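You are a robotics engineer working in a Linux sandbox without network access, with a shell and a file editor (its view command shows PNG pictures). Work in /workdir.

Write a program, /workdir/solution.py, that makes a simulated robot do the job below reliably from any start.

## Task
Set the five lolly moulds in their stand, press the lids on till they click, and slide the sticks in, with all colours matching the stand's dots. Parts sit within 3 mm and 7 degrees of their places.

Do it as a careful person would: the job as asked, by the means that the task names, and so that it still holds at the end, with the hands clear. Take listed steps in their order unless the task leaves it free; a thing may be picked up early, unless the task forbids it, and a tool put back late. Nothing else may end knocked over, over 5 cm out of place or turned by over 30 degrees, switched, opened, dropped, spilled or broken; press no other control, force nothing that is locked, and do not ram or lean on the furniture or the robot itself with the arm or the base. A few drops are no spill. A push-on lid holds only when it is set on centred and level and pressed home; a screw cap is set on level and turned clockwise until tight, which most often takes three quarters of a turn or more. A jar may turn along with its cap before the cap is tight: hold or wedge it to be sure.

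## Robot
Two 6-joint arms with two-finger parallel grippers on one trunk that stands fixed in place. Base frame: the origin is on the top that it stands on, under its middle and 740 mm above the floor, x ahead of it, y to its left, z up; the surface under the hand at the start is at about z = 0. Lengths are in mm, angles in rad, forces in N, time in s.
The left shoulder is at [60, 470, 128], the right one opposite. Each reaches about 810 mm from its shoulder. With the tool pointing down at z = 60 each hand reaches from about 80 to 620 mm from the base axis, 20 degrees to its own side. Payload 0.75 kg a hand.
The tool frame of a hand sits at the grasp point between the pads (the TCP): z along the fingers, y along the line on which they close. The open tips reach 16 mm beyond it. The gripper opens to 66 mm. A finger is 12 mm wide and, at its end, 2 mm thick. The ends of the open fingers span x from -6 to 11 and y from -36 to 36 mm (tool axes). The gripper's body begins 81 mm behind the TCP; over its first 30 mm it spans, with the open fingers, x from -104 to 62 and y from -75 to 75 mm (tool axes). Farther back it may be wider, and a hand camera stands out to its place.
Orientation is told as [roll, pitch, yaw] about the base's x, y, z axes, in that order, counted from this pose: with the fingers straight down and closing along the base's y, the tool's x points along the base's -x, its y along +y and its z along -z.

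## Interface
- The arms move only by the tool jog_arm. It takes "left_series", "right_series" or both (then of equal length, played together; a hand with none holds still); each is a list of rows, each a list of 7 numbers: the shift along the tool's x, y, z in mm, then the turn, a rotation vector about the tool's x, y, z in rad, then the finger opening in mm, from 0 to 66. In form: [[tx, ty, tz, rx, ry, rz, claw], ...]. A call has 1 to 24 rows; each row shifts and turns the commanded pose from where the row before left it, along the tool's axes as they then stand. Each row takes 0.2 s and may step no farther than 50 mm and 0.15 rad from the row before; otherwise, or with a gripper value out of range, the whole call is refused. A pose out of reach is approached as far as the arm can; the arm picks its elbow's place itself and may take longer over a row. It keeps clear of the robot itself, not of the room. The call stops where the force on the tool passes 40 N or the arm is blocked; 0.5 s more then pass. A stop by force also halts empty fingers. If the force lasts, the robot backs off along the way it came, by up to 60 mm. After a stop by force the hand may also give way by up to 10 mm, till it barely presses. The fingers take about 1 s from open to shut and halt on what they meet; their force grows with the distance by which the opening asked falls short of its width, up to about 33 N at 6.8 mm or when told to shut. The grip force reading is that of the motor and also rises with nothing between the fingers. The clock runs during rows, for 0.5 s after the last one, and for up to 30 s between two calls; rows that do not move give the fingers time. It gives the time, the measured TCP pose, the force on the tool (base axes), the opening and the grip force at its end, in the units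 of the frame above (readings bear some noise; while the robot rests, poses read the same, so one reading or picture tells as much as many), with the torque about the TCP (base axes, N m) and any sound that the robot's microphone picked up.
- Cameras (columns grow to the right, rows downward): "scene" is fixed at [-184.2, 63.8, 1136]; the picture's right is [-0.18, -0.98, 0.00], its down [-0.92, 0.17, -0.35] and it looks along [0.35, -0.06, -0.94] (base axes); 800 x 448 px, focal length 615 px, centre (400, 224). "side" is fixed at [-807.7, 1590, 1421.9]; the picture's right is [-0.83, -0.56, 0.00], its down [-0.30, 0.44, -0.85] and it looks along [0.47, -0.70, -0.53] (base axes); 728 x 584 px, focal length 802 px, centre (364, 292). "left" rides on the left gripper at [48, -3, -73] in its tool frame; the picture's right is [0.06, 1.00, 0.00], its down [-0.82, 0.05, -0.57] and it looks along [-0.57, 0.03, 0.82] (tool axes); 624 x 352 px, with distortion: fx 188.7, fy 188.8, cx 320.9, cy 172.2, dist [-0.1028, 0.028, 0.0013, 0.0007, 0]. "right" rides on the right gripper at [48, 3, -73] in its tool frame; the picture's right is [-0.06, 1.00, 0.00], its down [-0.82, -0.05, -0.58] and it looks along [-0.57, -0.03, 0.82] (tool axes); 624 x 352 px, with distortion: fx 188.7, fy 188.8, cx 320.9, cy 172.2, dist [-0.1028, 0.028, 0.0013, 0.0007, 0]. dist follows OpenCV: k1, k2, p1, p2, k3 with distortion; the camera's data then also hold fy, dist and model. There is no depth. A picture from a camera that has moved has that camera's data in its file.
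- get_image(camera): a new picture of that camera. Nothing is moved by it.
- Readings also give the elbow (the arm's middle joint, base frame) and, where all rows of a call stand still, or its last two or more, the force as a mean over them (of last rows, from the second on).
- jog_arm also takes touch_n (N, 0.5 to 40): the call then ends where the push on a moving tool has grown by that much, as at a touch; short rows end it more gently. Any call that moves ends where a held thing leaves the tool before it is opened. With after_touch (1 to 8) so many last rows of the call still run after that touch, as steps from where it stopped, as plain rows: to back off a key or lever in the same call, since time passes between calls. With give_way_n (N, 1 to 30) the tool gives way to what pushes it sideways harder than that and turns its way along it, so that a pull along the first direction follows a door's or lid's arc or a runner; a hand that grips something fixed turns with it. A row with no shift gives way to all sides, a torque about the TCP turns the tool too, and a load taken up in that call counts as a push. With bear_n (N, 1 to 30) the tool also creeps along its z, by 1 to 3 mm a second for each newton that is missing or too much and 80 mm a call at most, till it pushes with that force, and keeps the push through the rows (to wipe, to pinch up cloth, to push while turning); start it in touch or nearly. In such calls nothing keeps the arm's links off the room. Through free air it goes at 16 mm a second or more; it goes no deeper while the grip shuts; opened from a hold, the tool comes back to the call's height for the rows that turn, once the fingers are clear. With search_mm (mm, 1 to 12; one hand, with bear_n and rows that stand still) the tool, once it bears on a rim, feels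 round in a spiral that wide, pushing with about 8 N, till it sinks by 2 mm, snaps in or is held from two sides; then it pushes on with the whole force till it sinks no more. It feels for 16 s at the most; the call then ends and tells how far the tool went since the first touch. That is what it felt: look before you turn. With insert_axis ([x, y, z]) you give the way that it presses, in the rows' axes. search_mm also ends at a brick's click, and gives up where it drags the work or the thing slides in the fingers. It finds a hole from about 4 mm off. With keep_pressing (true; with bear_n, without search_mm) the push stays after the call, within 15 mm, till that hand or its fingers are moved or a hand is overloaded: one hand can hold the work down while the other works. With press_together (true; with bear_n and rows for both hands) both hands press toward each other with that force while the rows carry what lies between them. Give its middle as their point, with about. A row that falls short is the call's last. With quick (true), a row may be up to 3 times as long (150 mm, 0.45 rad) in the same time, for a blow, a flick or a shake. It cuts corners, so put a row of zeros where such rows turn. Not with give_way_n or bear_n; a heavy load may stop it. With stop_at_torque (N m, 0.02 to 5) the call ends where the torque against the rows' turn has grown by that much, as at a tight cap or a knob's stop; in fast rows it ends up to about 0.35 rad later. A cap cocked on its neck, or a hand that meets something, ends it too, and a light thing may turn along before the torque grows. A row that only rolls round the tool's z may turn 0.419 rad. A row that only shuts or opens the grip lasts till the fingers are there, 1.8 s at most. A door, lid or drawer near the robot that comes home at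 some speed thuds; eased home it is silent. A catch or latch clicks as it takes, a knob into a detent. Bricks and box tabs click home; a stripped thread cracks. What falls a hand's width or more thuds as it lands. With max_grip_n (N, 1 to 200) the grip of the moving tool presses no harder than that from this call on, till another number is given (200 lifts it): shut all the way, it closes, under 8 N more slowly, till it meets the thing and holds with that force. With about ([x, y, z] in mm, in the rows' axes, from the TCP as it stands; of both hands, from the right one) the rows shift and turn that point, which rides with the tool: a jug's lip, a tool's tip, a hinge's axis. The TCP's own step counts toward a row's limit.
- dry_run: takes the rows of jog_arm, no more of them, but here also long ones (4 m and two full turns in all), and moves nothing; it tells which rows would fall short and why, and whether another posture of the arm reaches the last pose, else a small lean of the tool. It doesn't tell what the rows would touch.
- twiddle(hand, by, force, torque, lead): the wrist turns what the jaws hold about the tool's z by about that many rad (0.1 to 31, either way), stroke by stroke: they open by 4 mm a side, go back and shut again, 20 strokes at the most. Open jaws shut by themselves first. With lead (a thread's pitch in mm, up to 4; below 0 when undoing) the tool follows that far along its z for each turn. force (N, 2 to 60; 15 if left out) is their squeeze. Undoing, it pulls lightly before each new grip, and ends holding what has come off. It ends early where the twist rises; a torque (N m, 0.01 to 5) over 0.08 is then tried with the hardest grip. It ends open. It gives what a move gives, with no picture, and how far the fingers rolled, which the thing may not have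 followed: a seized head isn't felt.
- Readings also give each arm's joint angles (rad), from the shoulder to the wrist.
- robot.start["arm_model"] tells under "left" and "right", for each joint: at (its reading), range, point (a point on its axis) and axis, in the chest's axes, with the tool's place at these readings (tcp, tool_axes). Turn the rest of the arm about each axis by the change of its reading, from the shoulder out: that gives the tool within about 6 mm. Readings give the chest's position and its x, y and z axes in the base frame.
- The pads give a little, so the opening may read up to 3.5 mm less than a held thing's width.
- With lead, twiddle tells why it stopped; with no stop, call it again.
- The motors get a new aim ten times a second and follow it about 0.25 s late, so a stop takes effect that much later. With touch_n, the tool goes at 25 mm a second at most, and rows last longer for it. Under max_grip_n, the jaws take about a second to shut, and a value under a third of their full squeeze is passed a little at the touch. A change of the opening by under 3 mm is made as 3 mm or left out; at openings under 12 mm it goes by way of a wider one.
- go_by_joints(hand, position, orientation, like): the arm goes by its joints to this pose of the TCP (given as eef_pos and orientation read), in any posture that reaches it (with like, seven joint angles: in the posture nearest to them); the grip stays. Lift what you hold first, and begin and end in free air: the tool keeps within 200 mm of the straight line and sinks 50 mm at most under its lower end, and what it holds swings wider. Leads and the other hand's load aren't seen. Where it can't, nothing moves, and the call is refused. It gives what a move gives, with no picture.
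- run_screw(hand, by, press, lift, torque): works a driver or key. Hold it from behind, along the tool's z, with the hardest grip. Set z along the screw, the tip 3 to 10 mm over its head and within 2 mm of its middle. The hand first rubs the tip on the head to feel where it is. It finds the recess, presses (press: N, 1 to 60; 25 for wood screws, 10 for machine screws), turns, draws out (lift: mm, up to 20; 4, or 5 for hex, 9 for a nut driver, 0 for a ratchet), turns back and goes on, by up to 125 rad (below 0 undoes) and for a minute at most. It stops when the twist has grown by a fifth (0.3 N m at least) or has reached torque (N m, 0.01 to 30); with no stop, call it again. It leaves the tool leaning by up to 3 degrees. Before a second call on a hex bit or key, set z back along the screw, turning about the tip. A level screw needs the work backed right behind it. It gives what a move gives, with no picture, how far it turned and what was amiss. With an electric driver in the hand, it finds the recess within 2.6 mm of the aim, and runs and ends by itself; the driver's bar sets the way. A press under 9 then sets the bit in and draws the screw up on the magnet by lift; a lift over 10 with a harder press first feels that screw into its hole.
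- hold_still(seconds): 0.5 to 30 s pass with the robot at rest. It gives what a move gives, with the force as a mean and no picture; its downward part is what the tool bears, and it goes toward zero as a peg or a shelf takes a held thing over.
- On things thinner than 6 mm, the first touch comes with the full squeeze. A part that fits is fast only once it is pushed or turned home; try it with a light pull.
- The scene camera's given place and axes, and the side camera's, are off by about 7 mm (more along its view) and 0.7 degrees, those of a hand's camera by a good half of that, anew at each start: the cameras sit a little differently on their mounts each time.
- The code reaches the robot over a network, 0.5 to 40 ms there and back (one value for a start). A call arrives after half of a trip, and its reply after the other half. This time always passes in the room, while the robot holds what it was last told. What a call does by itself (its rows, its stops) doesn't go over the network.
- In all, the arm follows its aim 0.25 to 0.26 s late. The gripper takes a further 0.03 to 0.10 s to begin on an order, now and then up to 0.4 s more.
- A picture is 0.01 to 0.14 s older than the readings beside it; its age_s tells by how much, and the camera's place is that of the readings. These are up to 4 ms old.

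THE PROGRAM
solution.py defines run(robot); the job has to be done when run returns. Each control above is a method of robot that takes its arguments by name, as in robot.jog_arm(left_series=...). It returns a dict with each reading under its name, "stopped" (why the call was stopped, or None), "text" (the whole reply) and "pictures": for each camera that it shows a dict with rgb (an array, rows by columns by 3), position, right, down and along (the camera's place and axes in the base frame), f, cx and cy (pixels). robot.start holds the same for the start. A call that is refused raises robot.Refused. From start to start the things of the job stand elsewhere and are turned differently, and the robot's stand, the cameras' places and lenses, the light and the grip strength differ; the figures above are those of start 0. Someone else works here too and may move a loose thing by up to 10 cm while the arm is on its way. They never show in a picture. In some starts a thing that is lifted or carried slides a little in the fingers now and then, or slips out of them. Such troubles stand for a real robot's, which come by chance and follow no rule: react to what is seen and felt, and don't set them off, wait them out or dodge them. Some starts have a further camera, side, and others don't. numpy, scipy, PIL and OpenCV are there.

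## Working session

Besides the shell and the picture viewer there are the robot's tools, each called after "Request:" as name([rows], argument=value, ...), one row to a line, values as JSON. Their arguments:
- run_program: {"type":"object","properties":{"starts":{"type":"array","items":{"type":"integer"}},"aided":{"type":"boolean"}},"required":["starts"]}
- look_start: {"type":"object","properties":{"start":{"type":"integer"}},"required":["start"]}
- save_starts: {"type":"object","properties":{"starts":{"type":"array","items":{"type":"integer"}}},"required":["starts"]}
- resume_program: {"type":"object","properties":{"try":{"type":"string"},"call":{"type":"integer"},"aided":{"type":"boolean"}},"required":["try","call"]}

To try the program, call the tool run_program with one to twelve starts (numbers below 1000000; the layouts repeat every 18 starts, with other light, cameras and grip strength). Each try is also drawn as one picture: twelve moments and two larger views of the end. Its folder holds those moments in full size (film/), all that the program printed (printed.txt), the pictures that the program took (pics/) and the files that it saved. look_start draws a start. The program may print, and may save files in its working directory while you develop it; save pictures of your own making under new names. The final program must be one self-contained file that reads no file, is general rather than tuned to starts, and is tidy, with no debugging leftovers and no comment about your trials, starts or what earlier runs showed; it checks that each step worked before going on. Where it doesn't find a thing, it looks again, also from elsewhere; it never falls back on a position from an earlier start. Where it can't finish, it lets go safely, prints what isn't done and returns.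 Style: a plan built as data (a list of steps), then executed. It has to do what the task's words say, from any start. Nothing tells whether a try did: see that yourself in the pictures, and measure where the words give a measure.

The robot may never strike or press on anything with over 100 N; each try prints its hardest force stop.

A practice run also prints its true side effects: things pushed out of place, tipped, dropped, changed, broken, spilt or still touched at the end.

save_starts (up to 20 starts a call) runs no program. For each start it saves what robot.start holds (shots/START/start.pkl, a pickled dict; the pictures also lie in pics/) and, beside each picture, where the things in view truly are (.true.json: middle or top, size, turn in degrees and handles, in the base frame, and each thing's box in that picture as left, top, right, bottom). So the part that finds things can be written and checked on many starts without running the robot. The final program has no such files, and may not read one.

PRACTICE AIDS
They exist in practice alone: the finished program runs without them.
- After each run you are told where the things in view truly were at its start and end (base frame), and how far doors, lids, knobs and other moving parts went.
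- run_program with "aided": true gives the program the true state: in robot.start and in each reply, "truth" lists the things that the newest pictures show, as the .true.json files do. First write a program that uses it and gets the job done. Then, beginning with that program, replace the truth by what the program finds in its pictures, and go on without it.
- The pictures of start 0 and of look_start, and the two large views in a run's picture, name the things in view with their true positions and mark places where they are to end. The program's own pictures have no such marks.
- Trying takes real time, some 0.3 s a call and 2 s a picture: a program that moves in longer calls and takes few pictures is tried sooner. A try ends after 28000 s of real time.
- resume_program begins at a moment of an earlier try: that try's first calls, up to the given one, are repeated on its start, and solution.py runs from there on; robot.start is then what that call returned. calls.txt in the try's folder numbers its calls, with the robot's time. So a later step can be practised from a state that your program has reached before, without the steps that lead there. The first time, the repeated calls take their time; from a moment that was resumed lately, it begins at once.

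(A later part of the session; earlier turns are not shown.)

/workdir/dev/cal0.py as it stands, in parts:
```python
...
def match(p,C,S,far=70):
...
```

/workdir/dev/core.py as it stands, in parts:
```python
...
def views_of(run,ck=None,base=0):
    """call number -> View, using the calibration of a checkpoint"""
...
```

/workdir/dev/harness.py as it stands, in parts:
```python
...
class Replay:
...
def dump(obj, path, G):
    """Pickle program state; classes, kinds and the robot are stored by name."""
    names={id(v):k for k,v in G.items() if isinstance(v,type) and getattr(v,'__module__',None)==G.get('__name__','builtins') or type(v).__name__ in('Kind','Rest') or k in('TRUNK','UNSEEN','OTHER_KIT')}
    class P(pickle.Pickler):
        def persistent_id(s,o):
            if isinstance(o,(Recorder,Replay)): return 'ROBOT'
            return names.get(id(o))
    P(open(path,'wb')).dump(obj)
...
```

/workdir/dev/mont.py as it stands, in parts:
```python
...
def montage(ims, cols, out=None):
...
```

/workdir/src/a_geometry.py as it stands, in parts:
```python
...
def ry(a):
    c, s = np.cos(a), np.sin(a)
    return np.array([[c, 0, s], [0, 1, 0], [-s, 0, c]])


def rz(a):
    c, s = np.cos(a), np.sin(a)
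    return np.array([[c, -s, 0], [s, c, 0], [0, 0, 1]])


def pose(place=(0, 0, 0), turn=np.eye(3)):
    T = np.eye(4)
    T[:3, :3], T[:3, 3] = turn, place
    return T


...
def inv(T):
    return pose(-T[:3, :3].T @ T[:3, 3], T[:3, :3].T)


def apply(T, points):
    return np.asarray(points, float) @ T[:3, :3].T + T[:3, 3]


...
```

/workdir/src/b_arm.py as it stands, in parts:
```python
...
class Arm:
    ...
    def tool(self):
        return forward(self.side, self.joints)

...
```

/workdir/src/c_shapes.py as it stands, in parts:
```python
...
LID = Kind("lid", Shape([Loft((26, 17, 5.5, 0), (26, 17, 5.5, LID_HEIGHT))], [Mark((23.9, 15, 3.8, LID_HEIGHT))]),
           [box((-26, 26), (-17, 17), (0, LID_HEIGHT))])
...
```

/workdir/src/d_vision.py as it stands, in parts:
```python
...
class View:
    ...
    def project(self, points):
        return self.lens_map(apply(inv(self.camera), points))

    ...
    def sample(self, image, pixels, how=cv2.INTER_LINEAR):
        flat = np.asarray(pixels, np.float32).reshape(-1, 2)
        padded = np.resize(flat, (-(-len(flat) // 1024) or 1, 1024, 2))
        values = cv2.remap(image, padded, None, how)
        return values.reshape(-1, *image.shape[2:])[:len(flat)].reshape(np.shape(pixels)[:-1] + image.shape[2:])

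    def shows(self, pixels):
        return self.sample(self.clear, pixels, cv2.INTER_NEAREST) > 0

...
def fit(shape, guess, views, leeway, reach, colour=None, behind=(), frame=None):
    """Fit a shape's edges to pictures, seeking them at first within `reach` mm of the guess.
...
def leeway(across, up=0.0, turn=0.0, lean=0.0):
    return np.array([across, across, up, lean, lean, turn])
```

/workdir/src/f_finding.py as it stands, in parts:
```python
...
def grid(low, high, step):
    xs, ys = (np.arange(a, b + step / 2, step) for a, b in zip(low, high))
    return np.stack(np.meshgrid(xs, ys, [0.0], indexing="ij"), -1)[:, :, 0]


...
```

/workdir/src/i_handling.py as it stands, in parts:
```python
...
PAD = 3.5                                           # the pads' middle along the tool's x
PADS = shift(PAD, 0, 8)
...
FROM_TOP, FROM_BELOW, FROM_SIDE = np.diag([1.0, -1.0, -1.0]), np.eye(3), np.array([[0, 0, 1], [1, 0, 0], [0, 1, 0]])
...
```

```bash
cd /workdir; cat src/j_fitting.py src/z_run.py; cat dev/build.py dev/common_tail.py dev/tail_run.py dev/tail_drop.py dev/core.py dev/v1.py
```

```text
# ---------------------------------------------------------------- fitting the parts

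# How a part sits: on what, how far its origin is above that one's, how far it sinks after it enters, and its lowest point.
Seat = namedtuple("Seat", "under height depth lowest")
SEATS = {"mould": Seat(None, STAND_TOP + COLLAR, MOULD_LENGTH - COLLAR, -MOULD_LENGTH),
         "lid": Seat("mould", -4.5, 4.5, 0.0),
         "stick": Seat("lid", LID_FLOOR + HANDLE, STICK_LENGTH - HANDLE, -STICK_LENGTH)}
PRESS_GRIP = pose((PAD, 0, 16 + LID_FLOOR), FROM_TOP)       # a lid, when the fingertips stand in its tray
SEAT_VIEWS = [(-0.8, 0.45, -0.8), (-0.8, 0.45, 0.8), (0.8, 0.4, 0.0)]     # turn, lean and its heading, from the arm's bearing


def seat_pose(cell, name, slot):
    seat = SEATS[name]
    base = cell.placed[seat.under, slot].pose if seat.under else cell.stand.pose @ shift(y=SLOTS[slot])
    return base @ shift(z=seat.height)


def move_stand(cell, T):
    for part in cell.placed.values():
        part.pose = T @ inv(cell.stand.pose) @ part.pose
    cell.stand.pose = T


def locate_stand(cell, view):
    """Refine the stand's pose, and with it that of all it holds. Tells whether it was seen."""
    result = fit(STAND_FACE, cell.stand.pose, [view], leeway(3, 2, 0.02), 6, behind=cell.screens(cell.stand),
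                 frame=cell.stand.pose @ shift(z=STAND_TOP))
    if result.match > 0.6:
        move_stand(cell, result.pose)
    return result.match > 0.6


def seek_stand(cell):
    """Find the stand again by its dots."""
    for aside in (0, 110, -110):
        for view in cell.views_over(cell.right, apply(cell.stand.pose, (0, aside, 0))[:2], 260, STAND_TOP):
            place, pairs = match_dots(find_spots(view), cell.hues)
            if pairs:
                move_stand(cell, place)
                if locate_stand(cell, view):
                    return


def locate_seated(cell, part, slot, view, within=2.0):
    """Refine the pose of a part that should be in its seat. Tells whether it is seen there."""
    seat = seat_pose(cell, part.kind.name, slot)
    result = fit(part.kind.shape, seat, [view], leeway(1.5, 1, 0.03, 0.01), 4, part.colour, cell.screens(part))
    off = to_vector(inv(seat) @ result.pose)
    seen = result.match > 0.6 and result.count > 40 and norm(off[:3] * [1, 1, 0.6]) < within and norm(off[3:]) < 0.07
    if seen:
        part.pose, part.lost = seat @ pose((*off[:2], 0), rz(off[5])), False
    return seen


def is_seated(cell, part, slot, here=False):
    """Whether the part is seen in its seat, from where the hand is or else from elsewhere."""
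    target = seat_pose(cell, part.kind.name, slot)[:3, 3]
    for way in [None] * here + SEAT_VIEWS:
        view = cell.view_of(cell.right, target, 150, *way) if way else cell.right.look()
        if view:
            locate_stand(cell, view)
            if locate_seated(cell, part, slot, view, 4.0 if part.kind is STICK else 2.4):
                return True
    return False


def has_room(cell, seated):
    """Whether the right hand can bring what it holds down to this pose of the tool, and open there."""
    arm = cell.right
    return (all(arm.solve(shift(z=lift) @ seated, 0.1) is not None for lift in (0, 40))
            and gap(apply(seated, hand_points(arm.width + 8)), cell.around(arm)) > -3)


def plan_insertion(cell, name, slot):
    """Which way round to set the held part, and the hand's pose from which to see both it and its seat."""
    arm, depth, choices = cell.right, SEATS[name].depth, []
    for half, (lift, aside) in product((np.eye(4), HALF_TURN), ((38, 45), (24, 45), (24, 20))):
        seated = seat_pose(cell, name, slot) @ half @ inv(arm.load.grip)
        watch = shift(z=depth + lift) @ seated @ shift(x=-aside)
        joints = [arm.solve(T, 0.1) for T in (shift(z=depth + 24) @ seated, watch)]
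        if all(q is not None for q in joints) and has_room(cell, seated):
            room = gap(apply(watch, hand_points(arm.width, arm.load)), cell.around(arm))
            choices.append((min(room, 12) / 2 + (lift + aside) / 20 - abs(joints[0][5]), half, watch))
    if not choices:
        put_down(cell, arm)
        raise Trouble(f"the {name} was not held so that it reaches its seat")
    return max(choices, key=lambda choice: choice[0])[1:]


def insert(cell, part, slot):
    """Lower the part that the right hand holds into its seat. Tells whether it went in; if not, it is lifted off again."""
    arm, name = cell.right, part.kind.name
    seat = SEATS[name]
    half, watch = plan_insertion(cell, name, slot)
    tool_at = lambda height: seat_pose(cell, name, slot) @ half @ shift(z=height) @ inv(arm.load.grip)
    height_now = lambda: (inv(seat_pose(cell, name, slot)) @ arm.tool @ arm.load.grip)[2, 3]
    cell.travel(arm, watch)
    view = look_at_hold(cell, arm)
    if not any([locate_stand(cell, view), seat.under and locate_seated(cell, cell.placed[seat.under, slot], slot, view)]):
        seek_stand(cell)
        return False
    if not has_room(cell, tool_at(0)):
        return False
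    arm.move(tool_at(seat.depth + 22), pace=20)
    arm.move(tool_at(seat.depth + 5), pace=10, rest=1)
    arm.settle(tool_at(seat.depth + 4), 0.9, apply(arm.load.grip, (0, 0, seat.lowest)), tries=4)
    arm.heard = ""
    stages = [(seat.depth - 8, 5, 5.2), (seat.depth - 22, 7, 7), (-3, 10, 7)]       # height, pace, by how much it may trail
    for height, pace, trail in stages if seat.depth > 22 else stages[:1]:
        arm.move(tool_at(height), pace, rest=1, free=False)
        if height_now() > height + trail:
            arm.move(tool_at(seat.depth + 22), pace=10, free=False)
            return False
    return True


def place(cell, part, slot):
    """Bring a part into its seat. One that was lost right over it may have dropped in by itself."""
    over_seat = norm((part.pose - seat_pose(cell, part.kind.name, slot))[:2, 3]) < 30
    if not (over_seat and held_part(cell) is not part and is_seated(cell, part, slot)):
        fetch(cell, part)
        if not any(insert(cell, part, slot) for _ in range(3)):
            raise Trouble(f"the {part} does not go into its seat")
        let_go(cell.right)
        if not is_seated(cell, part, slot, here=part.kind is not STICK):    # from above, a stick is lost against its lid
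            part.lost = True
            raise Trouble(f"the {part} is not in its seat")
    cell.placed[part.kind.name, slot] = part


def set_mould(cell, slot):
    """Take the mould that is hardest to get at first, while the stand is still low."""
    def urgency(mould):
        ranked = [] if held_part(cell) or mould.lost else rank_grips(cell, mould)
        return mould is held_part(cell), mould.lost, -ranked[0][0] if ranked else -np.inf

    place(cell, max(cell.loose(MOULD), key=urgency), slot)


def set_lid(cell, slot):
    place(cell, *cell.loose(LID, cell.colours[slot]), slot)


def press_lid(cell, slot):
    """Press on the lid's tray with the fingertips, ever harder, till it clicks. One that does not is set on anew."""
    if ("lid", slot) not in cell.placed:
        set_lid(cell, slot)
    arm, lid = cell.right, cell.placed["lid", slot]
    twins = [lid.pose @ half @ inv(PRESS_GRIP) for half in (np.eye(4), HALF_TURN)]
    T = min(twins, key=lambda twin: np.inf if (q := arm.solve(twin, 0.1)) is None else abs(q[5] - arm.joints[5]))
    arm.opening = 13.0
    for most in (31, 36):
        cell.travel(arm, T @ shift(z=-30))
        arm.move(T @ shift(z=-11), pace=10, rest=1)
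        arm.settle(T @ shift(z=-10), 1.8, tries=3)
        for depth in (6, 11, 15, 18, 21, 24, 27, 30):
            arm.move(T @ shift(z=depth), pace=8, rest=2, free=False)
            if "snap" in arm.heard or arm.reply["right_wrist_force"][2] > most:
                break
        arm.move(T @ shift(z=-40), pace=15, free=False)
        if "snap" in arm.heard:
            return
    del cell.placed["lid", slot]
    fetch(cell, lid)
    raise Trouble(f"the {lid} did not click")


def slide_stick(cell, slot):
    place(cell, *cell.loose(STICK, cell.colours[slot]), slot)


def clear_hands(cell):
    for arm in cell.arms:
        cell.park(arm)


def recover(cell):
    """Note what has left the fingers, and draw the hands back into free air."""
    reply = cell.robot.hold_still(seconds=1.5)
    for arm in cell.arms:
        arm.note(reply)
        if arm.load and arm.width < 5:
            arm.lose_load()
        if not arm.load and not arm.opening:
            arm.grip(max(arm.width + 8, 30))
    if cell.left.load and cell.right.load:
        let_go(cell.left, 20, 70)
    arms = sorted(cell.arms, key=lambda arm: arm.load is not None)
    for arm in arms:
        for _ in range(4):
            points = apply(arm.tool, hand_points(arm.width, arm.load))
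            if min(gap(points, cell.around(arm)), points[:, 2].min() - 20) < ROOMY:
                with suppress(Trouble):
                    arm.move(shift(z=25) @ arm.tool if arm.load else arm.tool @ shift(z=-25), pace=13, free=False)
    for arm in arms + arms[:1]:
        with suppress(Trouble):
            cell.park(arm)
            arm.reset_aim()


def set_aside(cell):
    """Put down whatever is held."""
    for arm in cell.arms:
        if arm.load:
            put_down(cell, arm)


# ---------------------------------------------------------------- the plan

Step = namedtuple("Step", "title action arguments")
TRIES = 8


def per_slot(*entries):
    return [Step(title.format(slot + 1), action, (slot,)) for slot in range(len(SLOTS)) for title, action in entries]


PLAN = [Step("raise the hands", get_ready, ()),
        Step("find the stand and its colours", find_stand, ()),
        Step("find the parts", survey, ()),
        *per_slot(("set mould {} in the stand", set_mould)),
        *per_slot(("set lid {} on its mould", set_lid), ("press lid {} till it clicks", press_lid)),
        *per_slot(("slide stick {} in", slide_stick)),
        Step("draw the hands clear", clear_hands, ())]


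def attempt(cell, title, action, arguments=()):
    """Tells whether the action went through."""
    try:
        action(cell, *arguments)
        return True
    except (Trouble, cell.robot.Refused) as trouble:
        print(f"{title}: {trouble}")
        return False


def carry_out(cell, step):
    """Try a step, and again after a mishap, now and then with a new grip. Tells whether it was done."""
    for count in range(1, TRIES + 1):
        if attempt(cell, *step):
            return True
        attempt(cell, "draw back", recover)
        if count % 4 == 0 and not attempt(cell, "put the part down", set_aside):
            attempt(cell, "draw back", recover)
    return False


def run(robot):
    cell = Cell(robot)
    for done, step in enumerate(PLAN):
        if not carry_out(cell, step):
            attempt(cell, "draw the hands clear", clear_hands)
            print("Not done:", "; ".join(step.title for step in PLAN[done:]))
            return
    print("All five lolly moulds stand in their places with lids clicked on and sticks in.")
"""python3 dev/build.py [tail.py [RESUME]]: concatenate src into solution.py, with a development tail if given."""
import glob,sys
s=''.join(open(f).read() for f in sorted(glob.glob('/workdir/src/*.py')))
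if len(sys.argv)>1:
    s+='\n\nimport sys; sys.path.insert(0,"/workdir/dev")\nfrom harness import *\nnp.set_printoptions(precision=3,suppress=True,linewidth=200)\n'
    s+='RESUME=%r\n'%(sys.argv[2] if len(sys.argv)>2 else None)+open('/workdir/dev/common_tail.py').read()+open(sys.argv[1]).read()
open('/workdir/solution.py','w').write(s)
import os, time, traceback
LOG=dict(n=0,ims=[])
def draw(view,items,size=300,pad=10,behind=(),label=''):
    U=[view.outline(s,T,behind) for s,T in items]; u=np.concatenate([x[1] for x in U])
    if len(u)==0: u=np.array([[0,0],[624,352.]])
    c=(u.min(0)+u.max(0))/2; w=(u.max(0)-u.min(0)).max()+2*pad; k=size/w; A=np.array([[k,0,size/2-k*c[0]],[0,k,size/2-k*c[1]]])
    im=cv2.warpAffine(view.raw[:,:,::-1].copy(),A,(size,size),flags=cv2.INTER_CUBIC)
    for e,u,n,w in U:
        for a,o in zip(u@A[:,:2].T+A[:,2],e.outer): cv2.circle(im,tuple(np.round(a*8).astype(int).tolist()),7,(0,255,0) if o else (255,255,0),-1,cv2.LINE_AA,3)
    cv2.putText(im,str(label),(3,size-6),0,.45,(0,0,0),3); cv2.putText(im,str(label),(3,size-6),0,.45,(0,255,255),1)
    return im
def note(*a):
    LOG.setdefault('f',open('log.txt','w')) if 'f' not in LOG else 0
    print(LOG['base']+LOG['robot'].n,*a,file=LOG['f'],flush=True)
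def fmt(v): return '['+' '.join('%.1f'%x for x in v[:3])+' | '+' '.join('%.1f'%np.degrees(x) for x in v[3:])+']'
def instrument(robot,base):
    LOG['robot']=robot; LOG['base']=base; G=globals(); fit0=G['fit']
    if getattr(fit0,'wrapped',0): return
    def fit1(shape,guess,views,lee,reach,colour=None,behind=(),frame=None):
        r=fit0(shape,guess,views,lee,reach,colour,behind,frame); f=sys._getframe(1); who=f.f_code.co_name
        if who in('fit_resting','<genexpr>','<listcomp>'): who=f.f_back.f_code.co_name
        if who not in('find','<genexpr>','find_card'):
            F=guess if frame is None else frame; n=LOG['base']+LOG['robot'].n; LOG['n']+=1
            note('fit',who,colour,'m %.2f n %d'%(r.match,r.count),fmt(to_vector(inv(F)@r.pose@inv(guess)@F)),'at',r.pose[:3,3].round(1))
            os.makedirs('fits',exist_ok=True); cv2.imwrite('fits/%04d_%03d_%s.jpg'%(n,LOG['n'],who),draw(views[-1],[(shape,r.pose)],behind=behind,label='%d %s %.2f'%(n,who,r.match)))
        return r
    fit1.wrapped=1; G['fit']=fit1
    grip0=Arm.grip
    def grip1(s,o,**k):
        r=grip0(s,o,**k); note('grip',s.side,o,k,'->',s.width,s.grip_force,s.reply['stopped']); return r
    Arm.grip=grip1
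    note0=Arm.note
    def note1(s,reply):
        note0(s,reply)
        if reply.get('stopped'): note('STOP',s.side,reply['stopped'])
        for l in reply['text'].splitlines():
            if 'sound' in l or 'heard' in l: note('SOUND',l[:200])
    Arm.note=note1
    settle0=Arm.settle
    def settle1(s,T,*a,**k):
        n=LOG['robot'].n; r=settle0(s,T,*a,**k); note('settle',s.side,LOG['robot'].n-n,fmt(to_vector(inv(T)@s.tool))); return r
    Arm.settle=settle1
def ckpt(cell,tag=''):
    n=LOG['base']+LOG['robot'].n; os.makedirs('ck',exist_ok=True)
    for a in (cell.right,cell.left): a.reply=dict(a.reply,pictures={})
    dump(cell,'ck/%d.pkl'%n,globals()); note('== ckpt',tag)
def begin(robot,resume=None):
    if not isinstance(robot,Replay): robot=Recorder(robot)
    instrument(robot,int(os.path.basename(resume)[:-4]) if resume else 0)
    cell=undump('/workdir/runs/'+resume,globals(),robot) if resume else Cell(robot); cell.robot=robot; cell.misses=Counter(); return cell
def run(robot):
    cell=begin(robot,RESUME); first=getattr(cell,'step',0); t0=time.time()
    G=globals(); att0=attempt
    def att1(cell,title,action,arguments=()):
        def act(*a):
            try: action(*a)
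            except Exception as e: note('TROUBLE',title,repr(e),[f.name for f in traceback.extract_tb(e.__traceback__)][1:]); raise
        ok=att0(cell,title,act,arguments)
        if title=='draw back': ckpt(cell,'recovered')
        return ok
    G['attempt']=att1
    for k,step in enumerate(PLAN):
        if k<first: continue
        cell.step=k
        if k>2: ckpt(cell,'%s t=%d'%(step.title,time.time()-t0))
        if not carry_out(cell,step): print('NOT DONE',step.title); return
    print('ALL DONE')
CAP[:]=[3500,3300]
def run(robot):
    cell=begin(robot,RESUME); first=getattr(cell,'step',0); t0=time.time()
    G=globals(); att0=attempt; G['TRIES']=4
    rng=np.random.default_rng(int(abs(cell.right.read.sum())*1e4)+OPTS.get('seed',0)); plan={}
    def att1(cell,title,action,arguments=()):
        def act(*a):
            try: action(*a)
            except Exception as e: note('TROUBLE',title,repr(e),[f.name for f in traceback.extract_tb(e.__traceback__)][1:]); raise
        ok=att0(cell,title,act,arguments)
        if title=='draw back': ckpt(cell,'recovered')
        return ok
    G['attempt']=att1
    fol0=Arm.follow
    def fol1(s,path,rest=0,free=True):
        if s.load and free and plan.get('rows') is not None:
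            if len(path)<=plan['rows']: plan['rows']-=len(path)
            else:
                j=plan['rows']; plan['rows']=None; part=s.load.thing
                if j: fol0(s,path[:j])
                note('DROP',part,s.side,'at',middle(part.kind,s.tool@s.load.grip).round())
                s.opening=min(s.width+7,66); fol0(s,path[j:j+2],3); s.grip(0)
        return fol0(s,path,rest,free)
    Arm.follow=fol1
    look0=Arm.look
    def look1(s):
        v=look0(s); return v
    dead=set()
    for k,step in enumerate(PLAN):
        if k<first: continue
        cell.step=k
        if step.arguments and step.arguments[0] in dead: continue
        if k>2: ckpt(cell,'%s t=%d'%(step.title,time.time()-t0))
        span={set_mould:42,set_lid:22,slide_stick:26}.get(step.action)
        plan['rows']=int(rng.integers(3,span)) if span and step.action.__name__ in OPTS['drop'] else None
        if not carry_out(cell,step):
            print('NOT DONE',step.title); note('NOTDONE',step.title)
            if not step.arguments: return
            dead.add(step.arguments[0])
            if step.action is set_mould:
                gone=[p for p in cell.loose(MOULD) if p.lost]
                if gone: cell.parts.remove(gone[0])
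        if step.title==OPTS.get('until'): break
    print('END',dead)
OPTS=dict(drop=('set_mould','set_lid','slide_stick'))
import glob,sys,pickle,os,time
sys.path.insert(0,'/workdir/dev')
for f in sorted(glob.glob('/workdir/src/*.py')): exec(compile(open(f).read(),f,'exec'),globals())
from mont import montage
np.set_printoptions(precision=3,suppress=True,linewidth=200)
def draw(view,items,size=480,pad=10,behind=(),full=False,label=''):
    """items: list of (shape,T)"""
    U=[view.outline(s,T,behind) for s,T in items]; u=np.concatenate([x[1] for x in U]) if U else np.zeros((0,2))
    if full or len(u)==0: k=size/352; A=np.array([[k,0,0],[0,k,0]],float); wh=(int(624*k),size)
    else: c=(u.min(0)+u.max(0))/2; w=(u.max(0)-u.min(0)).max()+2*pad; k=size/w; A=np.array([[k,0,size/2-k*c[0]],[0,k,size/2-k*c[1]]]); wh=(size,size)
    src=view.raw[:,:,::-1].copy(); edge=cv2.dilate(view.clear,np.ones((3,3),np.uint8))-view.clear; src[edge>0]=(src[edge>0]*.5+[100,0,100]).astype(np.uint8)
    im=cv2.warpAffine(src,A,wh,flags=cv2.INTER_CUBIC)
    for e,u,n,w in U:
        for a,o in zip(u@A[:,:2].T+A[:,2],e.outer): cv2.circle(im,tuple(np.round(a*8).astype(int).tolist()),7 if full else 9,(0,255,0) if o else (255,255,0),-1,cv2.LINE_AA,3)
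    cv2.putText(im,str(label),(5,size-8),0,.55,(0,0,0),4); cv2.putText(im,str(label),(5,size-8),0,.55,(0,255,255),1)
    return im
class Fake: pass
def fake_arm(side,pic,T,width=66):
    a=Fake(); a.side=side; a.given_mount=a.mount=inv(T)@read_camera(pic); a.offsets=np.zeros(6); a.white=np.ones(3); a.width=width; a.read=inverse(side,T); return a
def survey(d):
    D=pickle.load(open(d+'/survey.pkl','rb')); arms={}
    for side,x in D['arms'].items():
        a=arms[side]=Fake(); a.__dict__.update(x); a.side=side; a.load=None
    V=[]
    for f in D['views']:
        a=arms[f['side']]; a.read=f['read']; a.width=f['width']; V.append(View(dict(f['pic'],rgb=cv2.imdecode(f['pic']['rgb'],1)),a))
    D['V']=V; D['arm']=arms; D['start']=int(d.split('start')[-1]); return D
def surveys(): return sorted([os.path.dirname(f) for f in glob.glob('/workdir/runs/*/survey.pkl')],key=lambda d:int(d.split('start')[-1]))
def truth(k):
    T={}
    for f in glob.glob(f'/workdir/shots/{k%18}/pics/*.true.json'):
        for t in __import__('json').load(open(f))['things']: T[(t['name'],tuple(t['centre']))]=t
    return list(T.values())
from harness import load,unpack,undump,Replay,End
def fmt(v): return '['+' '.join('%.1f'%x for x in v[:3])+' | '+' '.join('%.1f'%np.degrees(x) for x in v[3:])+']'
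def views_of(run,ck=None,base=0):
    """call number -> View, using the calibration of a checkpoint"""
    d=glob.glob('/workdir/runs/'+run+'*')[0]
    ck='/workdir/runs/'+ck if ck else sorted(glob.glob(d+'/ck/*.pkl'),key=lambda f:int(os.path.basename(f)[:-4]))[0]
    cell=undump(ck,globals(),None); out={}; width={'left':66,'right':66}
    for n,(m,k,r) in enumerate(load(d)):
        if isinstance(r,str): continue
        for s in width: width[s]=r.get(s+'_width',width[s])
        if m=='get_image' and k['camera'] in width:
            a=getattr(cell,k['camera']); p=unpack(r)['pictures'][a.side]; a.read=inverse(a.side,read_camera(p)@inv(a.given_mount)); a.width=width[a.side]; out[base+n]=View(p,a)
    return cell,out
exec(open('/workdir/dev/core.py').read())
class R0:
    class Refused(Exception): pass
    def dry_run(s,**k): return {'text':''}
def cell_of(f):
    c=undump('/workdir/runs/'+f,globals(),R0()); c.robot=c.right.robot; c.misses=Counter()
    c.holder=[t for t in c.fixtures if t.kind is HOLDER][0]
    return c
if __name__=='__main__':
  for f in ['017_start0']+['018_start%d'%k for k in (2,10,11,12,13,14,15,16)]:
    c=cell_of(f+'/ck/64.pkl'); print(f,c.stand.pose[:2,3]); t=time.time()
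    slot={'mould':0,'lid':0,'stick':0}
    for kind in (MOULD,LID,STICK):
      for slot in range(5):
        loose=[p for p in c.parts if p.kind is kind and p not in c.placed.values() and (kind is MOULD or p.colour==c.colours[slot])]
        rk={p:rank_grips(c,p) for p in loose}
        p=max(loose,key=lambda p:-rk[p][0][0] if rk[p] else -np.inf)
        if not rk[p]: print('  NO GRIP',p,p.pose[:3,3]); 
        else:
          m,arm,g=rk[p][0]; T=p.pose@inv(g.pose); s=''
          arm.load=Load(p,squared(g.pose))
          if not serves(arm,arm.load.grip): free_spot(c,arm); s='SHUTTLE'
          elif arm is c.left:
            g2,T2=plan_meeting(c); s='meet %d %s %.2f'%(across(g2.pose),T2[:3,3].round(),T2[2,2]); c.left.load=None; c.right.load=Load(p,g2.pose)
          if c.right.load and s!='SHUTTLE':
            c.right.width=30; h,w=plan_insertion(c,kind.name,slot); s+=' q5 %.1f'%c.right.solve(w)[5]
          if m<8 or kind is MOULD and slot==0: print('  ',p,middle(kind,p.pose).round(),'%.1f'%m,arm.side,'across',across(g.pose),g.opening,'cost %.1f'%g.cost,s)
          c.left.load=c.right.load=None
        p.pose=seat_pose(c,kind.name,slot); c.placed[kind.name,slot]=p
    print('  t',round(time.time()-t,1))
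```

```bash
cd /workdir; ls runs | tail -20; ls runs/022_start23 | head; grep -n "fit look_closely" runs/022_start23/log.txt | awk '$1>=520 && $1<=640' | head -60; cat dev/harness.py | head -80; cat dev/mont.py
```

```text
017_start2
018_start10
018_start11
018_start12
018_start13
018_start14
018_start15
018_start16
018_start2
019_start12
020_start17
020_start22
020_start29
020_start33
021_start19
021_start21
021_start22
021_start33
022_start23
022_start24
calls.txt
ck
film
film.png
fits
log.txt
pics
printed.txt
rec.pkl
solution.py
525:1028 fit look_closely green m 0.91 n 543 [-0.0 0.0 -0.0 | 0.2 -0.0 0.0] at [ 254.3 -174.7   -0.7]
526:1028 fit look_closely green m 0.92 n 321 [-0.0 0.0 -0.0 | 0.2 0.0 0.0] at [ 254.3 -174.8   16.1]
564:1127 fit look_closely green m 0.74 n 549 [-0.7 -2.3 0.5 | -15.1 2.0 0.2] at [ 361.4 -265.3   94.6]
565:1127 fit look_closely green m 0.86 n 327 [-0.1 0.3 0.4 | -15.5 1.0 1.0] at [ 361.6 -260.7  110.7]
566:1127 fit look_closely green m 0.85 n 326 [-1.0 1.5 -8.4 | -15.5 1.0 0.6] at [ 361.6 -260.7  110.8]
602:1232 fit look_closely blue m 0.91 n 319 [0.0 -0.0 -0.0 | -0.1 0.0 0.0] at [ 331.5 -561.6   17.4]
603:1232 fit look_closely blue m 0.90 n 541 [-0.0 0.0 -0.0 | 0.2 0.0 -0.0] at [ 331.5 -561.6    0.6]
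"""Recording and replay of robot calls, for development."""
import pickle, cv2, numpy as np, time, sys
def pack(r):
    r=dict(r); r['pictures']={k:dict(p,rgb=cv2.imencode('.png',np.ascontiguousarray(p['rgb']),[cv2.IMWRITE_PNG_COMPRESSION,1])[1]) for k,p in (r.get('pictures') or {}).items()}; return r
def unpack(r):
    r=dict(r); r['pictures']={k:dict(p,rgb=cv2.imdecode(p['rgb'],1)) for k,p in r['pictures'].items()}; return r
CAP=[2200,2400]
class Recorder:
    def __init__(s,robot,name='rec.pkl'):
        s.r=robot; s.Refused=robot.Refused; s.start=robot.start; s.f=open(name,'wb'); s.n=0; s.t0=time.time(); s.put(('start',{},pack(robot.start)))
    def put(s,x): pickle.dump(x,s.f); s.f.flush()
    def __getattr__(s,m):
        def call(**kw):
            s.n+=1
            if s.n>CAP[0] or time.time()-s.t0>CAP[1]: raise End('dev cap')
            try: r=getattr(s.r,m)(**kw)
            except s.Refused as e: s.put((m,kw,str(e))); raise
            s.put((m,kw,pack(r))); return r
        return call
def load(d):
    out=[]; f=open(d+'/rec.pkl','rb')
    while True:
        try: out.append(pickle.load(f))
        except EOFError: return out
class End(Exception): pass
class Replay:
    class Refused(Exception): pass
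    def __init__(s,d,strict=True,stop=None):
        s.log=load(d); s.start=unpack(s.log[0][2]); s.n=0; s.strict=strict; s.stop=stop
    def __getattr__(s,m):
        def call(**kw):
            s.n+=1
            if s.n>=len(s.log) or (s.stop and s.n>s.stop): raise End(f'end {s.n}')
            name,k,r=s.log[s.n]
            if name!=m: raise End(f'diverged at {s.n}: {m} instead of {name}')
            if s.strict:
                for a in kw:
                    if a.endswith('_series') and (a not in k or np.shape(kw[a])!=np.shape(k[a]) or np.abs(np.array(kw[a])-k[a]).max()>.5): raise End(f'rows differ at {s.n}')
            if isinstance(r,str): raise s.Refused(r)
            return unpack(r)
        return call

import io, types
def dump(obj, path, G):
    """Pickle program state; classes, kinds and the robot are stored by name."""
    names={id(v):k for k,v in G.items() if isinstance(v,type) and getattr(v,'__module__',None)==G.get('__name__','builtins') or type(v).__name__ in('Kind','Rest') or k in('TRUNK','UNSEEN','OTHER_KIT')}
    class P(pickle.Pickler):
        def persistent_id(s,o):
            if isinstance(o,(Recorder,Replay)): return 'ROBOT'
            return names.get(id(o))
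    P(open(path,'wb')).dump(obj)
def undump(path, G, robot):
    class U(pickle.Unpickler):
        def persistent_load(s,k): return robot if k=='ROBOT' else G[k]
    return U(open(path,'rb')).load()
import sys, cv2, numpy as np
def montage(ims, cols, out=None):
    h=max(i.shape[0] for i in ims); w=max(i.shape[1] for i in ims)
    rows=(len(ims)+cols-1)//cols
    M=np.zeros((rows*h,cols*w,3),np.uint8)
    for k,i in enumerate(ims):
        if i.ndim==2: i=cv2.cvtColor(i,cv2.COLOR_GRAY2BGR)
        M[k//cols*h:k//cols*h+i.shape[0],k%cols*w:k%cols*w+i.shape[1]]=i
    if out: cv2.imwrite(out,M)
    return M
```

```bash
cd /workdir; awk '$1>=515 && $1<=720' runs/022_start23/log.txt | cut -c1-170 | head -150
```

```text
525 fit look_closely red m 0.98 n 353 [0.0 0.0 0.0 | 0.2 -0.9 -0.0] at [ 532.7 -537.9   17. ]
525 fit look_closely red m 0.89 n 576 [0.1 0.0 0.0 | 0.1 -0.7 -0.0] at [ 533.  -537.8    0.3]
525 fit look_closely red m 0.64 n 404 [1.7 2.5 -8.5 | -5.2 1.0 -0.3] at [ 533.2 -539.7    1.6]
529 fit locate red m 0.90 n 101 [-0.3 -0.1 0.7 | -0.1 -0.1 -0.1] at [ 532.3 -538.    17.6]
531 fit locate red m 0.99 n 106 [0.2 -0.0 -0.3 | 0.1 0.5 0.1] at [ 532.6 -538.1   17.4]
534 settle right 2 [-0.7 -0.3 1.6 | -0.3 -0.3 0.2]
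535 grip right 0 {'max_grip_n': 10.0} -> 33.9 10.2 None
537 fit measure_hold red m 0.91 n 90 [0.6 -0.5 3.6 | 0.1 -1.0 0.3] at [ 532.2 -535.4   91.7]
539 DROP red lid right at [ 537. -425.  208.]
540 SOUND heard: thud
541 TROUBLE set lid 1 on its mould Trouble('the held thing left the fingers') ['set_lid', 'place', 'fetch', 'put_down', 'travel', 'fol1', 'grip1', 'grip', 'send']
543 grip right 30 {} -> 30.0 0.0 None
548 == ckpt recovered
563 fit look_closely red m 0.93 n 354 [0.1 0.0 -0.0 | 0.5 -0.7 0.0] at [ 476.2 -405.3   17.1]
563 fit look_closely red m 0.89 n 576 [0.0 0.0 -0.0 | 0.3 -0.4 -0.0] at [ 476.4 -405.1    0.2]
567 fit locate red m 0.98 n 110 [0.2 -0.3 1.6 | 0.0 0.2 -0.2] at [ 476.4 -405.7   18.6]
569 fit locate red m 0.98 n 113 [-0.2 0.0 -1.0 | 0.0 0.4 0.0] at [ 476.3 -405.6   17.6]
570 settle right 0 [0.2 -0.7 -0.1 | 0.0 -0.3 -0.0]
571 grip right 0 {'max_grip_n': 10.0} -> 33.8 9.7 None
573 fit measure_hold red m 0.95 n 92 [0.1 -0.5 0.2 | -0.2 0.3 0.2] at [ 476.  -407.    91.4]
578 fit measure_hold red m 0.90 n 92 [-0.2 0.0 2.7 | 0.1 -0.6 -0.0] at [230.1  -0.1  35.1]
580 grip right 45.8 {} -> 45.8 0.1 None
587 fit locate red m 0.99 n 104 [-1.1 -0.2 3.7 | 0.1 -0.5 0.2] at [227.6   0.3  19.2]
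589 fit locate red m 1.00 n 109 [0.1 0.3 -0.5 | 0.0 0.0 0.2] at [227.7   0.6  18.7]
590 settle left 0 [-0.9 0.9 -0.1 | -0.1 -0.3 -0.1]
591 grip left 0 {'max_grip_n': 10.0} -> 33.8 9.1 None
597 fit measure_hold red m 0.84 n 88 [0.3 -0.2 0.4 | 0.1 0.4 0.1] at [262.6  17.8 146.3]
602 fit hand_over red m 0.78 n 191 [1.0 -1.7 -1.1 | -0.5 -0.0 0.5] at [263.6  18.9 144.5]
604 settle right 0 [1.2 -0.4 0.0 | 0.1 -0.1 -0.0]
605 grip right 0 {'max_grip_n': 18.0} -> 51.7 16.3 None
606 grip left 53.8 {} -> 53.8 0.0 None
614 fit measure_hold red m 0.73 n 149 [0.7 -0.4 -2.9 | -0.3 -0.6 0.2] at [362.  -73.9 140.3]
614 fit measure_hold red m 0.79 n 152 [-0.0 -0.3 -10.3 | 0.1 0.9 0.4] at [362.  -73.6 137.6]
614 fit measure_hold red m 0.59 n 111 [0.5 1.1 1.5 | 0.1 -11.7 0.3] at [360.6 -69.  137.8]
614 fit measure_hold red m 0.54 n 118 [0.1 -0.1 -2.5 | -0.1 -3.9 0.3] at [361.8 -69.1 131.1]
614 fit measure_hold red m 0.71 n 153 [-0.2 -1.1 0.5 | -0.2 -16.5 0.3] at [362.7 -73.2 136.9]
614 fit measure_hold red m 0.68 n 155 [1.4 -0.2 -5.7 | 0.2 -15.9 0.4] at [362.  -72.2 133.4]
614 fit measure_hold red m 0.70 n 142 [0.9 0.6 -1.0 | -0.1 -5.5 0.3] at [361.1 -68.  141.6]
614 fit measure_hold red m 0.53 n 116 [-1.7 -0.3 -3.1 | -0.1 3.2 0.3] at [362.  -67.1 132.7]
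614 fit measure_hold red m 0.54 n 144 [-0.9 -0.5 0.9 | -0.2 -7.2 0.3] at [362.1 -77.1 136.9]
614 fit measure_hold red m 0.53 n 145 [0.2 -0.4 -6.9 | 0.0 -10.7 0.4] at [362.  -75.8 134.7]
614 fit measure_hold red m 0.73 n 152 [-0.5 0.4 1.1 | 8.1 0.3 -0.3] at [361.  -72.8 136.2]
614 fit measure_hold red m 0.73 n 151 [0.0 -0.0 -0.1 | -8.7 0.6 0.8] at [361.9 -73.4 137.5]
614 fit locate_stand None m 1.00 n 64 [0.4 0.1 -0.8 | -0.0 -0.0 -0.2] at [ 360.7 -217.7   -0.2]
614 fit locate_seated None m 0.88 n 128 [0.5 0.6 -1.3 | 0.0 0.0 0.0] at [ 361.8 -117.1   97.5]
620 settle right 4 [0.3 -0.0 0.9 | -0.1 -0.0 0.1]
625 fit measure_hold red m 0.73 n 151 [0.0 -0.0 -0.3 | -0.0 1.2 -0.0] at [360.2 -69.9 139.7]
625 fit measure_hold red m 0.68 n 154 [-1.4 1.1 -6.3 | 0.0 0.9 0.0] at [359.1 -68.5 135.7]
625 fit measure_hold red m 0.57 n 112 [3.6 -0.9 -2.6 | -0.0 -11.4 -0.0] at [361.1 -68.8 143.8]
625 fit measure_hold red m 0.52 n 121 [0.1 -0.7 -2.9 | -0.1 -2.2 -0.0] at [360.8 -66.  133.3]
625 fit measure_hold red m 0.64 n 149 [-0.5 0.6 0.8 | -0.3 -16.3 -0.0] at [359.5 -69.3 138.6]
625 fit measure_hold red m 0.64 n 155 [1.3 0.3 -5.7 | 0.0 -15.6 -0.1] at [359.9 -68.5 135.5]
625 fit measure_hold red m 0.73 n 142 [0.7 0.9 -0.9 | -0.2 -6.4 -0.0] at [359.2 -64.3 143.6]
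625 fit measure_hold red m 0.69 n 143 [1.7 0.1 -10.7 | -0.3 -6.5 0.0] at [359.9 -64.2 143.4]
625 fit measure_hold red m 0.54 n 143 [-1.0 0.1 0.2 | -0.0 -16.8 0.1] at [360.1 -71.7 139.3]
625 fit measure_hold red m 0.55 n 146 [0.4 0.0 -5.4 | -0.0 -13.6 0.2] at [360.2 -71.2 135.3]
625 fit measure_hold red m 0.71 n 151 [0.0 -0.3 -0.3 | 8.3 1.3 -0.6] at [360.2 -69.9 139.6]
625 fit measure_hold red m 0.72 n 150 [-0.0 -0.2 -0.2 | -9.0 1.1 0.3] at [360.5 -69.8 139.6]
625 fit locate_stand None m 1.00 n 64 [-0.1 0.2 -0.2 | -0.0 -0.0 0.0] at [ 360.6 -217.5   -0.4]
625 fit locate_seated None m 0.85 n 128 [0.6 0.7 -1.4 | -0.0 0.0 -0.0] at [ 361.7 -116.8   97.3]
627 settle right 0 [0.7 0.3 -0.3 | 0.2 -0.2 -0.0]
629 grip right 59.7 {} -> 59.7 0.0 None
631 fit locate_stand None m 0.96 n 100 [-0.1 -0.3 0.1 | -0.0 -0.0 -0.1] at [ 360.4 -217.8   -0.3]
631 fit locate_seated red m 0.78 n 194 [0.7 -0.7 -2.3 | -0.1 0.0 0.6] at [ 362.4 -117.8   91.9]
631 == ckpt press lid 1 till it clicks t=757
634 settle right 0 [-1.2 -0.4 -0.2 | 0.1 -0.2 0.0]
646 settle right 0 [-0.0 0.7 -0.3 | -0.2 -0.3 0.3]
659 fit locate red m 0.74 n 187 [0.7 1.7 -3.5 | 0.2 0.0 -0.4] at [ 363.1 -116.1   90.8]
661 fit locate red m 0.83 n 193 [-0.4 -0.5 0.4 | -0.1 0.0 0.2] at [ 362.7 -116.7   91.1]
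662 settle right 0 [-0.7 -1.1 -0.8 | 0.2 0.3 -0.1]
663 grip right 0 {'max_grip_n': 18.0} -> 51.6 15.8 None
664 TROUBLE press lid 1 till it clicks Trouble('the red lid did not click') ['press_lid']
670 == ckpt recovered
673 fit measure_hold red m 0.77 n 151 [-0.0 0.4 0.2 | -0.1 0.5 0.5] at [360.5 -72.4 134.9]
673 fit measure_hold red m 0.73 n 155 [-1.1 1.1 -6.6 | -0.0 1.2 0.5] at [359.8 -71.7 131.7]
673 fit measure_hold red m 0.78 n 152 [-0.1 0.5 0.3 | -0.2 17.6 0.5] at [360.4 -72.3 134.8]
673 fit measure_hold red m 0.73 n 148 [-4.5 -0.3 -6.5 | -0.1 0.1 0.7] at [361.3 -65.1 131.8]
673 fit measure_hold red m 0.78 n 152 [-0.1 0.5 0.3 | -0.0 -16.7 0.5] at [360.4 -72.3 134.8]
673 fit measure_hold red m 0.78 n 152 [2.8 0.6 -9.2 | -0.1 -16.8 0.5] at [360.3 -72.3 134.8]
673 fit measure_hold red m 0.74 n 145 [0.9 0.7 -3.0 | -0.2 -4.6 0.3] at [360.2 -67.3 139.7]
673 fit measure_hold red m 0.69 n 168 [-6.0 1.1 0.8 | -0.2 -13.8 0.4] at [360.  -57.  127.1]
673 fit measure_hold red m 0.53 n 132 [1.6 -0.4 -2.8 | -0.1 0.1 0.5] at [361.2 -79.  140. ]
673 fit measure_hold red m 0.74 n 151 [5.6 0.3 -8.3 | 0.1 -33.7 0.5] at [360.7 -72.5 135.2]
673 fit measure_hold red m 0.70 n 153 [-0.2 0.4 0.8 | 7.0 0.6 -0.3] at [360.1 -72.3 134.4]
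673 fit measure_hold red m 0.79 n 151 [0.4 -0.2 -0.8 | -8.7 0.8 0.9] at [361.3 -72.9 135.9]
673 fit locate_stand None m 0.95 n 64 [0.5 0.3 -0.1 | -0.0 -0.0 -0.0] at [ 360.9 -217.5   -0.3]
673 fit locate_seated None m 0.88 n 128 [0.7 0.5 -1.2 | 0.0 0.0 -0.1] at [ 362.3 -117.1   97.5]
676 settle right 1 [0.4 -0.5 0.2 | 0.1 0.5 -0.0]
678 grip right 59.6 {} -> 59.5 0.1 None
680 fit locate_stand None m 0.94 n 98 [-0.3 -0.0 0.1 | -0.0 -0.0 -0.1] at [ 360.6 -217.5   -0.3]
680 fit locate_seated red m 0.77 n 192 [0.3 0.2 -2.6 | -0.1 -0.1 0.7] at [ 362.4 -116.9   91.7]
683 settle right 0 [-0.1 -0.1 -1.5 | 0.1 0.2 -0.2]
695 settle right 0 [-0.1 0.6 -1.2 | 0.3 -0.1 0.2]
708 fit locate red m 0.68 n 186 [0.8 1.2 -3.7 | 0.0 0.0 -0.8] at [ 363.2 -115.7   90.6]
710 fit locate red m 0.82 n 193 [-0.1 -0.3 0.6 | 0.1 0.1 0.5] at [ 363.1 -116.    91.2]
711 settle right 0 [-0.1 0.3 -0.7 | -0.3 -0.2 -0.1]
712 grip right 0 {'max_grip_n': 18.0} -> 51.7 15.7 None
713 TROUBLE press lid 1 till it clicks Trouble('the red lid did not click') ['press_lid']
719 == ckpt recovered
```

```bash
cd /workdir; cat > dev/lid1.py <<'EOF'
exec(open('/workdir/dev/core.py').read())
cell,V=views_of('022_start23')
pickle.dump({n:V[n] for n in V if 515<n<720 or 1020<n<1320},open('/tmp/v23.pkl','wb'))
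print(sorted(n for n in V if 515<n<720))
def rect(view,T,z,k=8):
    g=grid((-32,-22),(32,22),1/k)+[0,0,z]
    im=view.sample(view.raw,view.project(apply(T,g)),cv2.INTER_CUBIC).transpose(1,0,2)[::-1,:,::-1].copy()
    im=np.clip((im.astype(float)-20)*1.35,0,255).astype(np.uint8)
    for x in range(-30,31,5): cv2.line(im,(int((x+32)*k),0),(int((x+32)*k),6 if x%10 else 12),(0,0,0))
    for y in range(-20,21,5): cv2.line(im,(0,int((y+22)*k)),(6 if y%10 else 12,int((y+22)*k)),(0,0,0))
    return im
ims=[]
for n,p in ((531,(532.6,-538,0.3)),(569,(476.3,-405.5,.3)),(589,(227.7,.6,1.5)),(631,(362.4,-117.8,93)),(661,(362.7,-116.7,93)),(710,(363,-116,93))):
    v=V[n]; best=max((fit(LID.shape,pose(p,rz(a)),[v],leeway(2,1,.15,.01),8,'red') for a in np.arange(0,3.1,.2)),key=lambda r:r.match)
    print(n,best.match,best.pose[:3,3],apply(inv(best.pose),v.eye))
    ims+=[rect(v,best.pose,z) for z in (17,10)]
montage(ims,4,'/tmp/a.png')
EOF
python3 dev/lid1.py
```

```text
[516, 519, 522, 525, 529, 531, 537, 551, 554, 557, 560, 563, 567, 569, 573, 578, 587, 589, 597, 602, 614, 625, 631, 659, 661, 673, 680, 708, 710]
531 0.9692692674652721 [ 532.664 -538.048    0.559] [ 41.826  -1.698 126.477]
569 0.9893035720546881 [ 476.386 -405.573    0.558] [-55.544   5.737 121.72 ]
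589 0.983645277558212 [227.734   0.608   1.627] [-46.106  -5.13  127.66 ]
631 0.7877253878006514 [ 362.437 -117.735   91.642] [ -4.7   -48.872 132.433]
661 0.8379789977759357 [ 362.681 -116.818   91.542] [ -2.945 -40.305 125.831]
710 0.8405421733826354 [ 363.114 -116.079   91.467] [  2.505  39.336 124.829]
```

View /tmp/a.png

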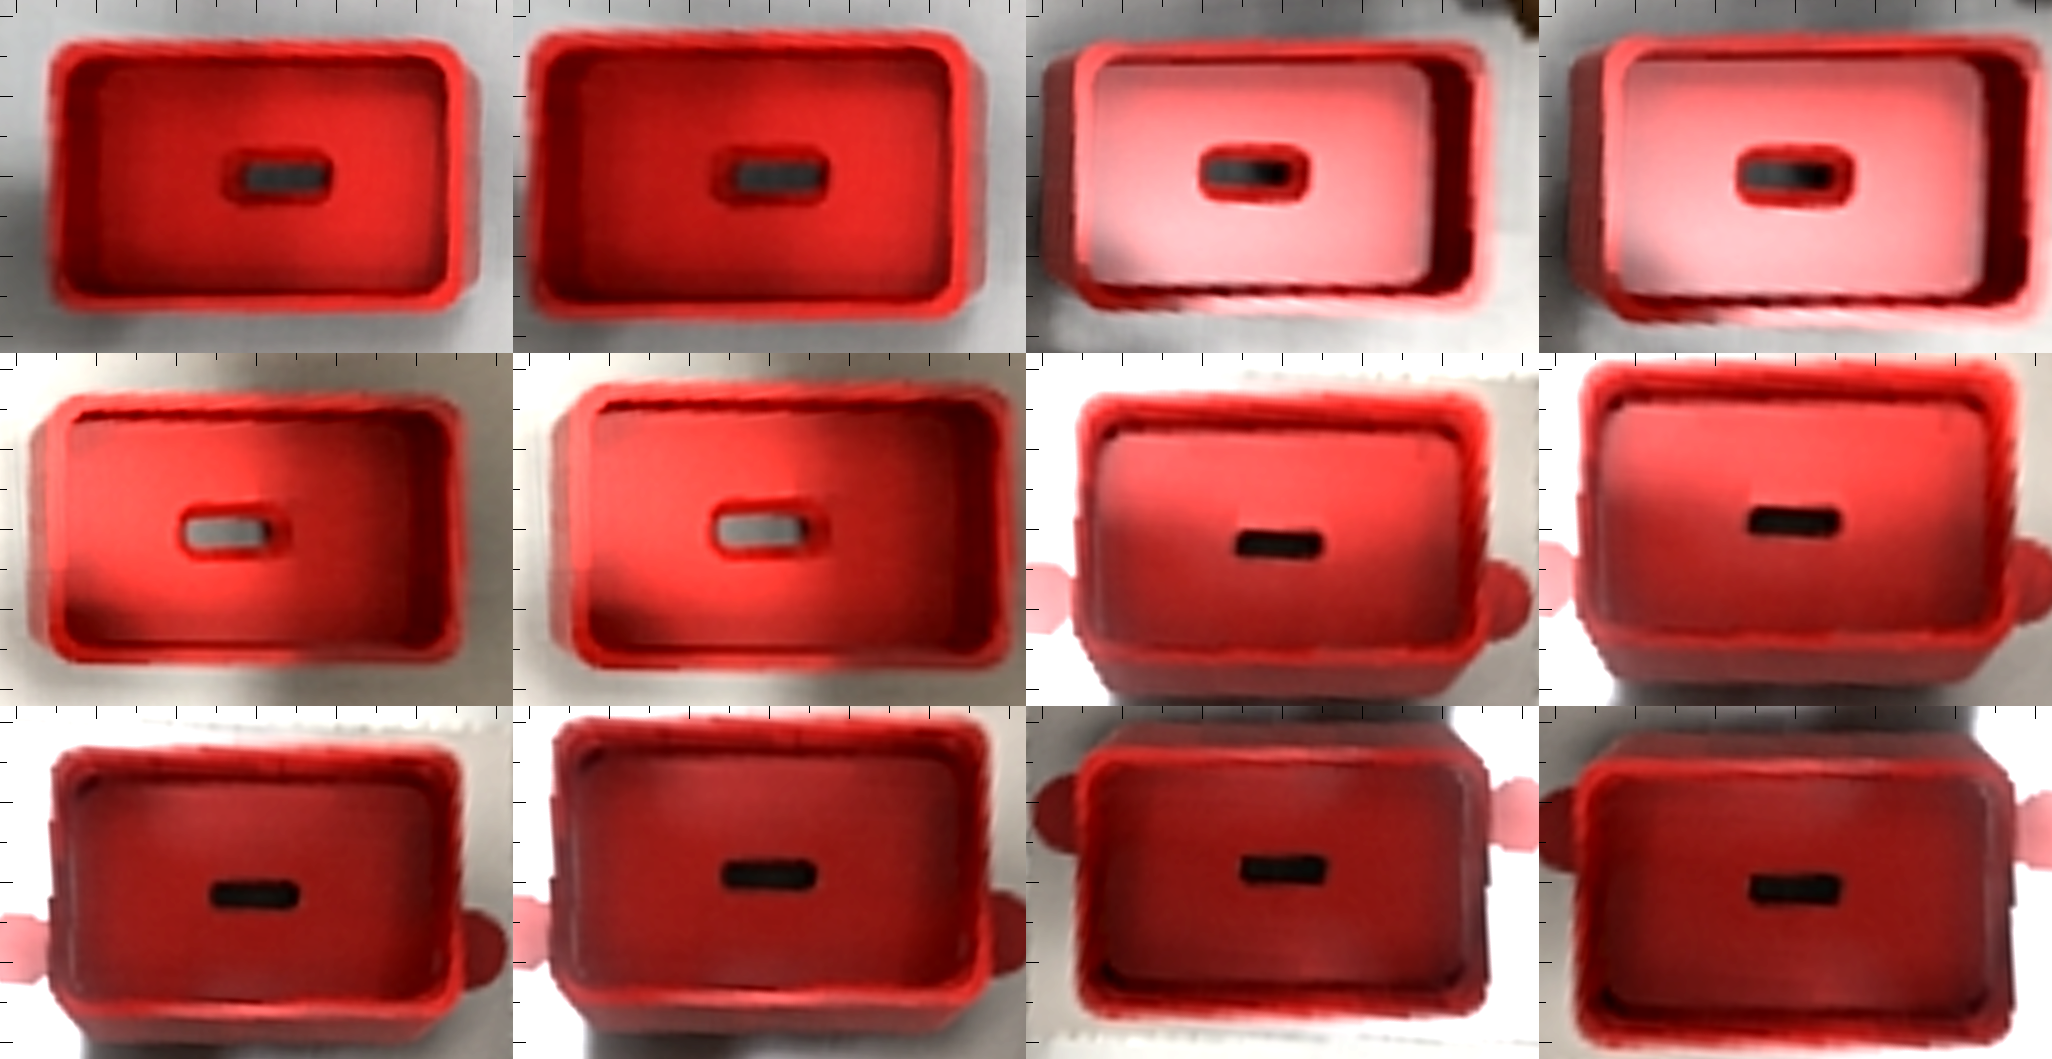

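```bash
cd /workdir; cat > dev/lid2.py <<'EOF'
exec(open('/workdir/dev/core.py').read())
import re
SL=grid((-4.5,-.8),(4.5,.8),.75).reshape(-1,3)
def prof(view,T):
    ch=view.value-view.rgb.min(2)
    return np.array([view.sample(ch,view.project(apply(T,SL+[0,0,z]))).mean() for z in np.arange(0,17,1.)])
out=[]
for run in sys.argv[1:]:
    cell,V=views_of(run); d=glob.glob('/workdir/runs/'+run+'*')[0]; seen={}
    for l in open(d+'/log.txt'):
        m=re.match(r'(\d+) fit measure_hold (\w+) m ([\d.]+) n (\d+) .* at \[(.*)\]',l)
        if m and m[2]!='None' and int(m[1]) in V and V[int(m[1])].width>25:
            n=int(m[1])
            if n not in seen or float(m[3])>seen[n][0]: seen[n]=(float(m[3]),m[2],np.array(m[5].split(),float))
    for n,(m,c,p) in seen.items():
        v=V[n]; q=0 if v.width<42 else 1
        fs=[fit(LID.shape,v.tool@pose((PAD,0,19),ry(t)@FROM_TOP@rz(q*np.pi/2)),[v],[4,1.5,4,.015,.12,.015],12,c,frame=v.tool@PADS) for t in (0,-.3,.3)]
        r=max(fs,key=lambda r:r.match); P=prof(v,r.pose)
        print(run,n,v.side,c,q,'%.2f'%r.match,apply(inv(r.pose),v.eye).round(),'zmin',P.argmin(),'top %.0f under %.0f'%(P[6],P[11]),'vis',v.shows(v.project(apply(r.pose,SL+[0,0,6]))).mean().round(1))
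        out.append((run,n,v,r,c))
pickle.dump([(a,b,c,tuple(d),e) for a,b,c,d,e in out],open('/tmp/held_%s.pkl'%sys.argv[1],'wb'))
EOF
(python3 dev/lid2.py 022_start23 022_start24 021_start19 > /tmp/o1.txt &  python3 dev/lid2.py 020_start17 021_start33 021_start21 021_start22 020_start29 > /tmp/o2.txt; wait); cat /tmp/o1.txt /tmp/o2.txt
```

```text
Still running in the background as job /tmp/bash_jobs.1000/708c03b876b5 (pid 5985).
```

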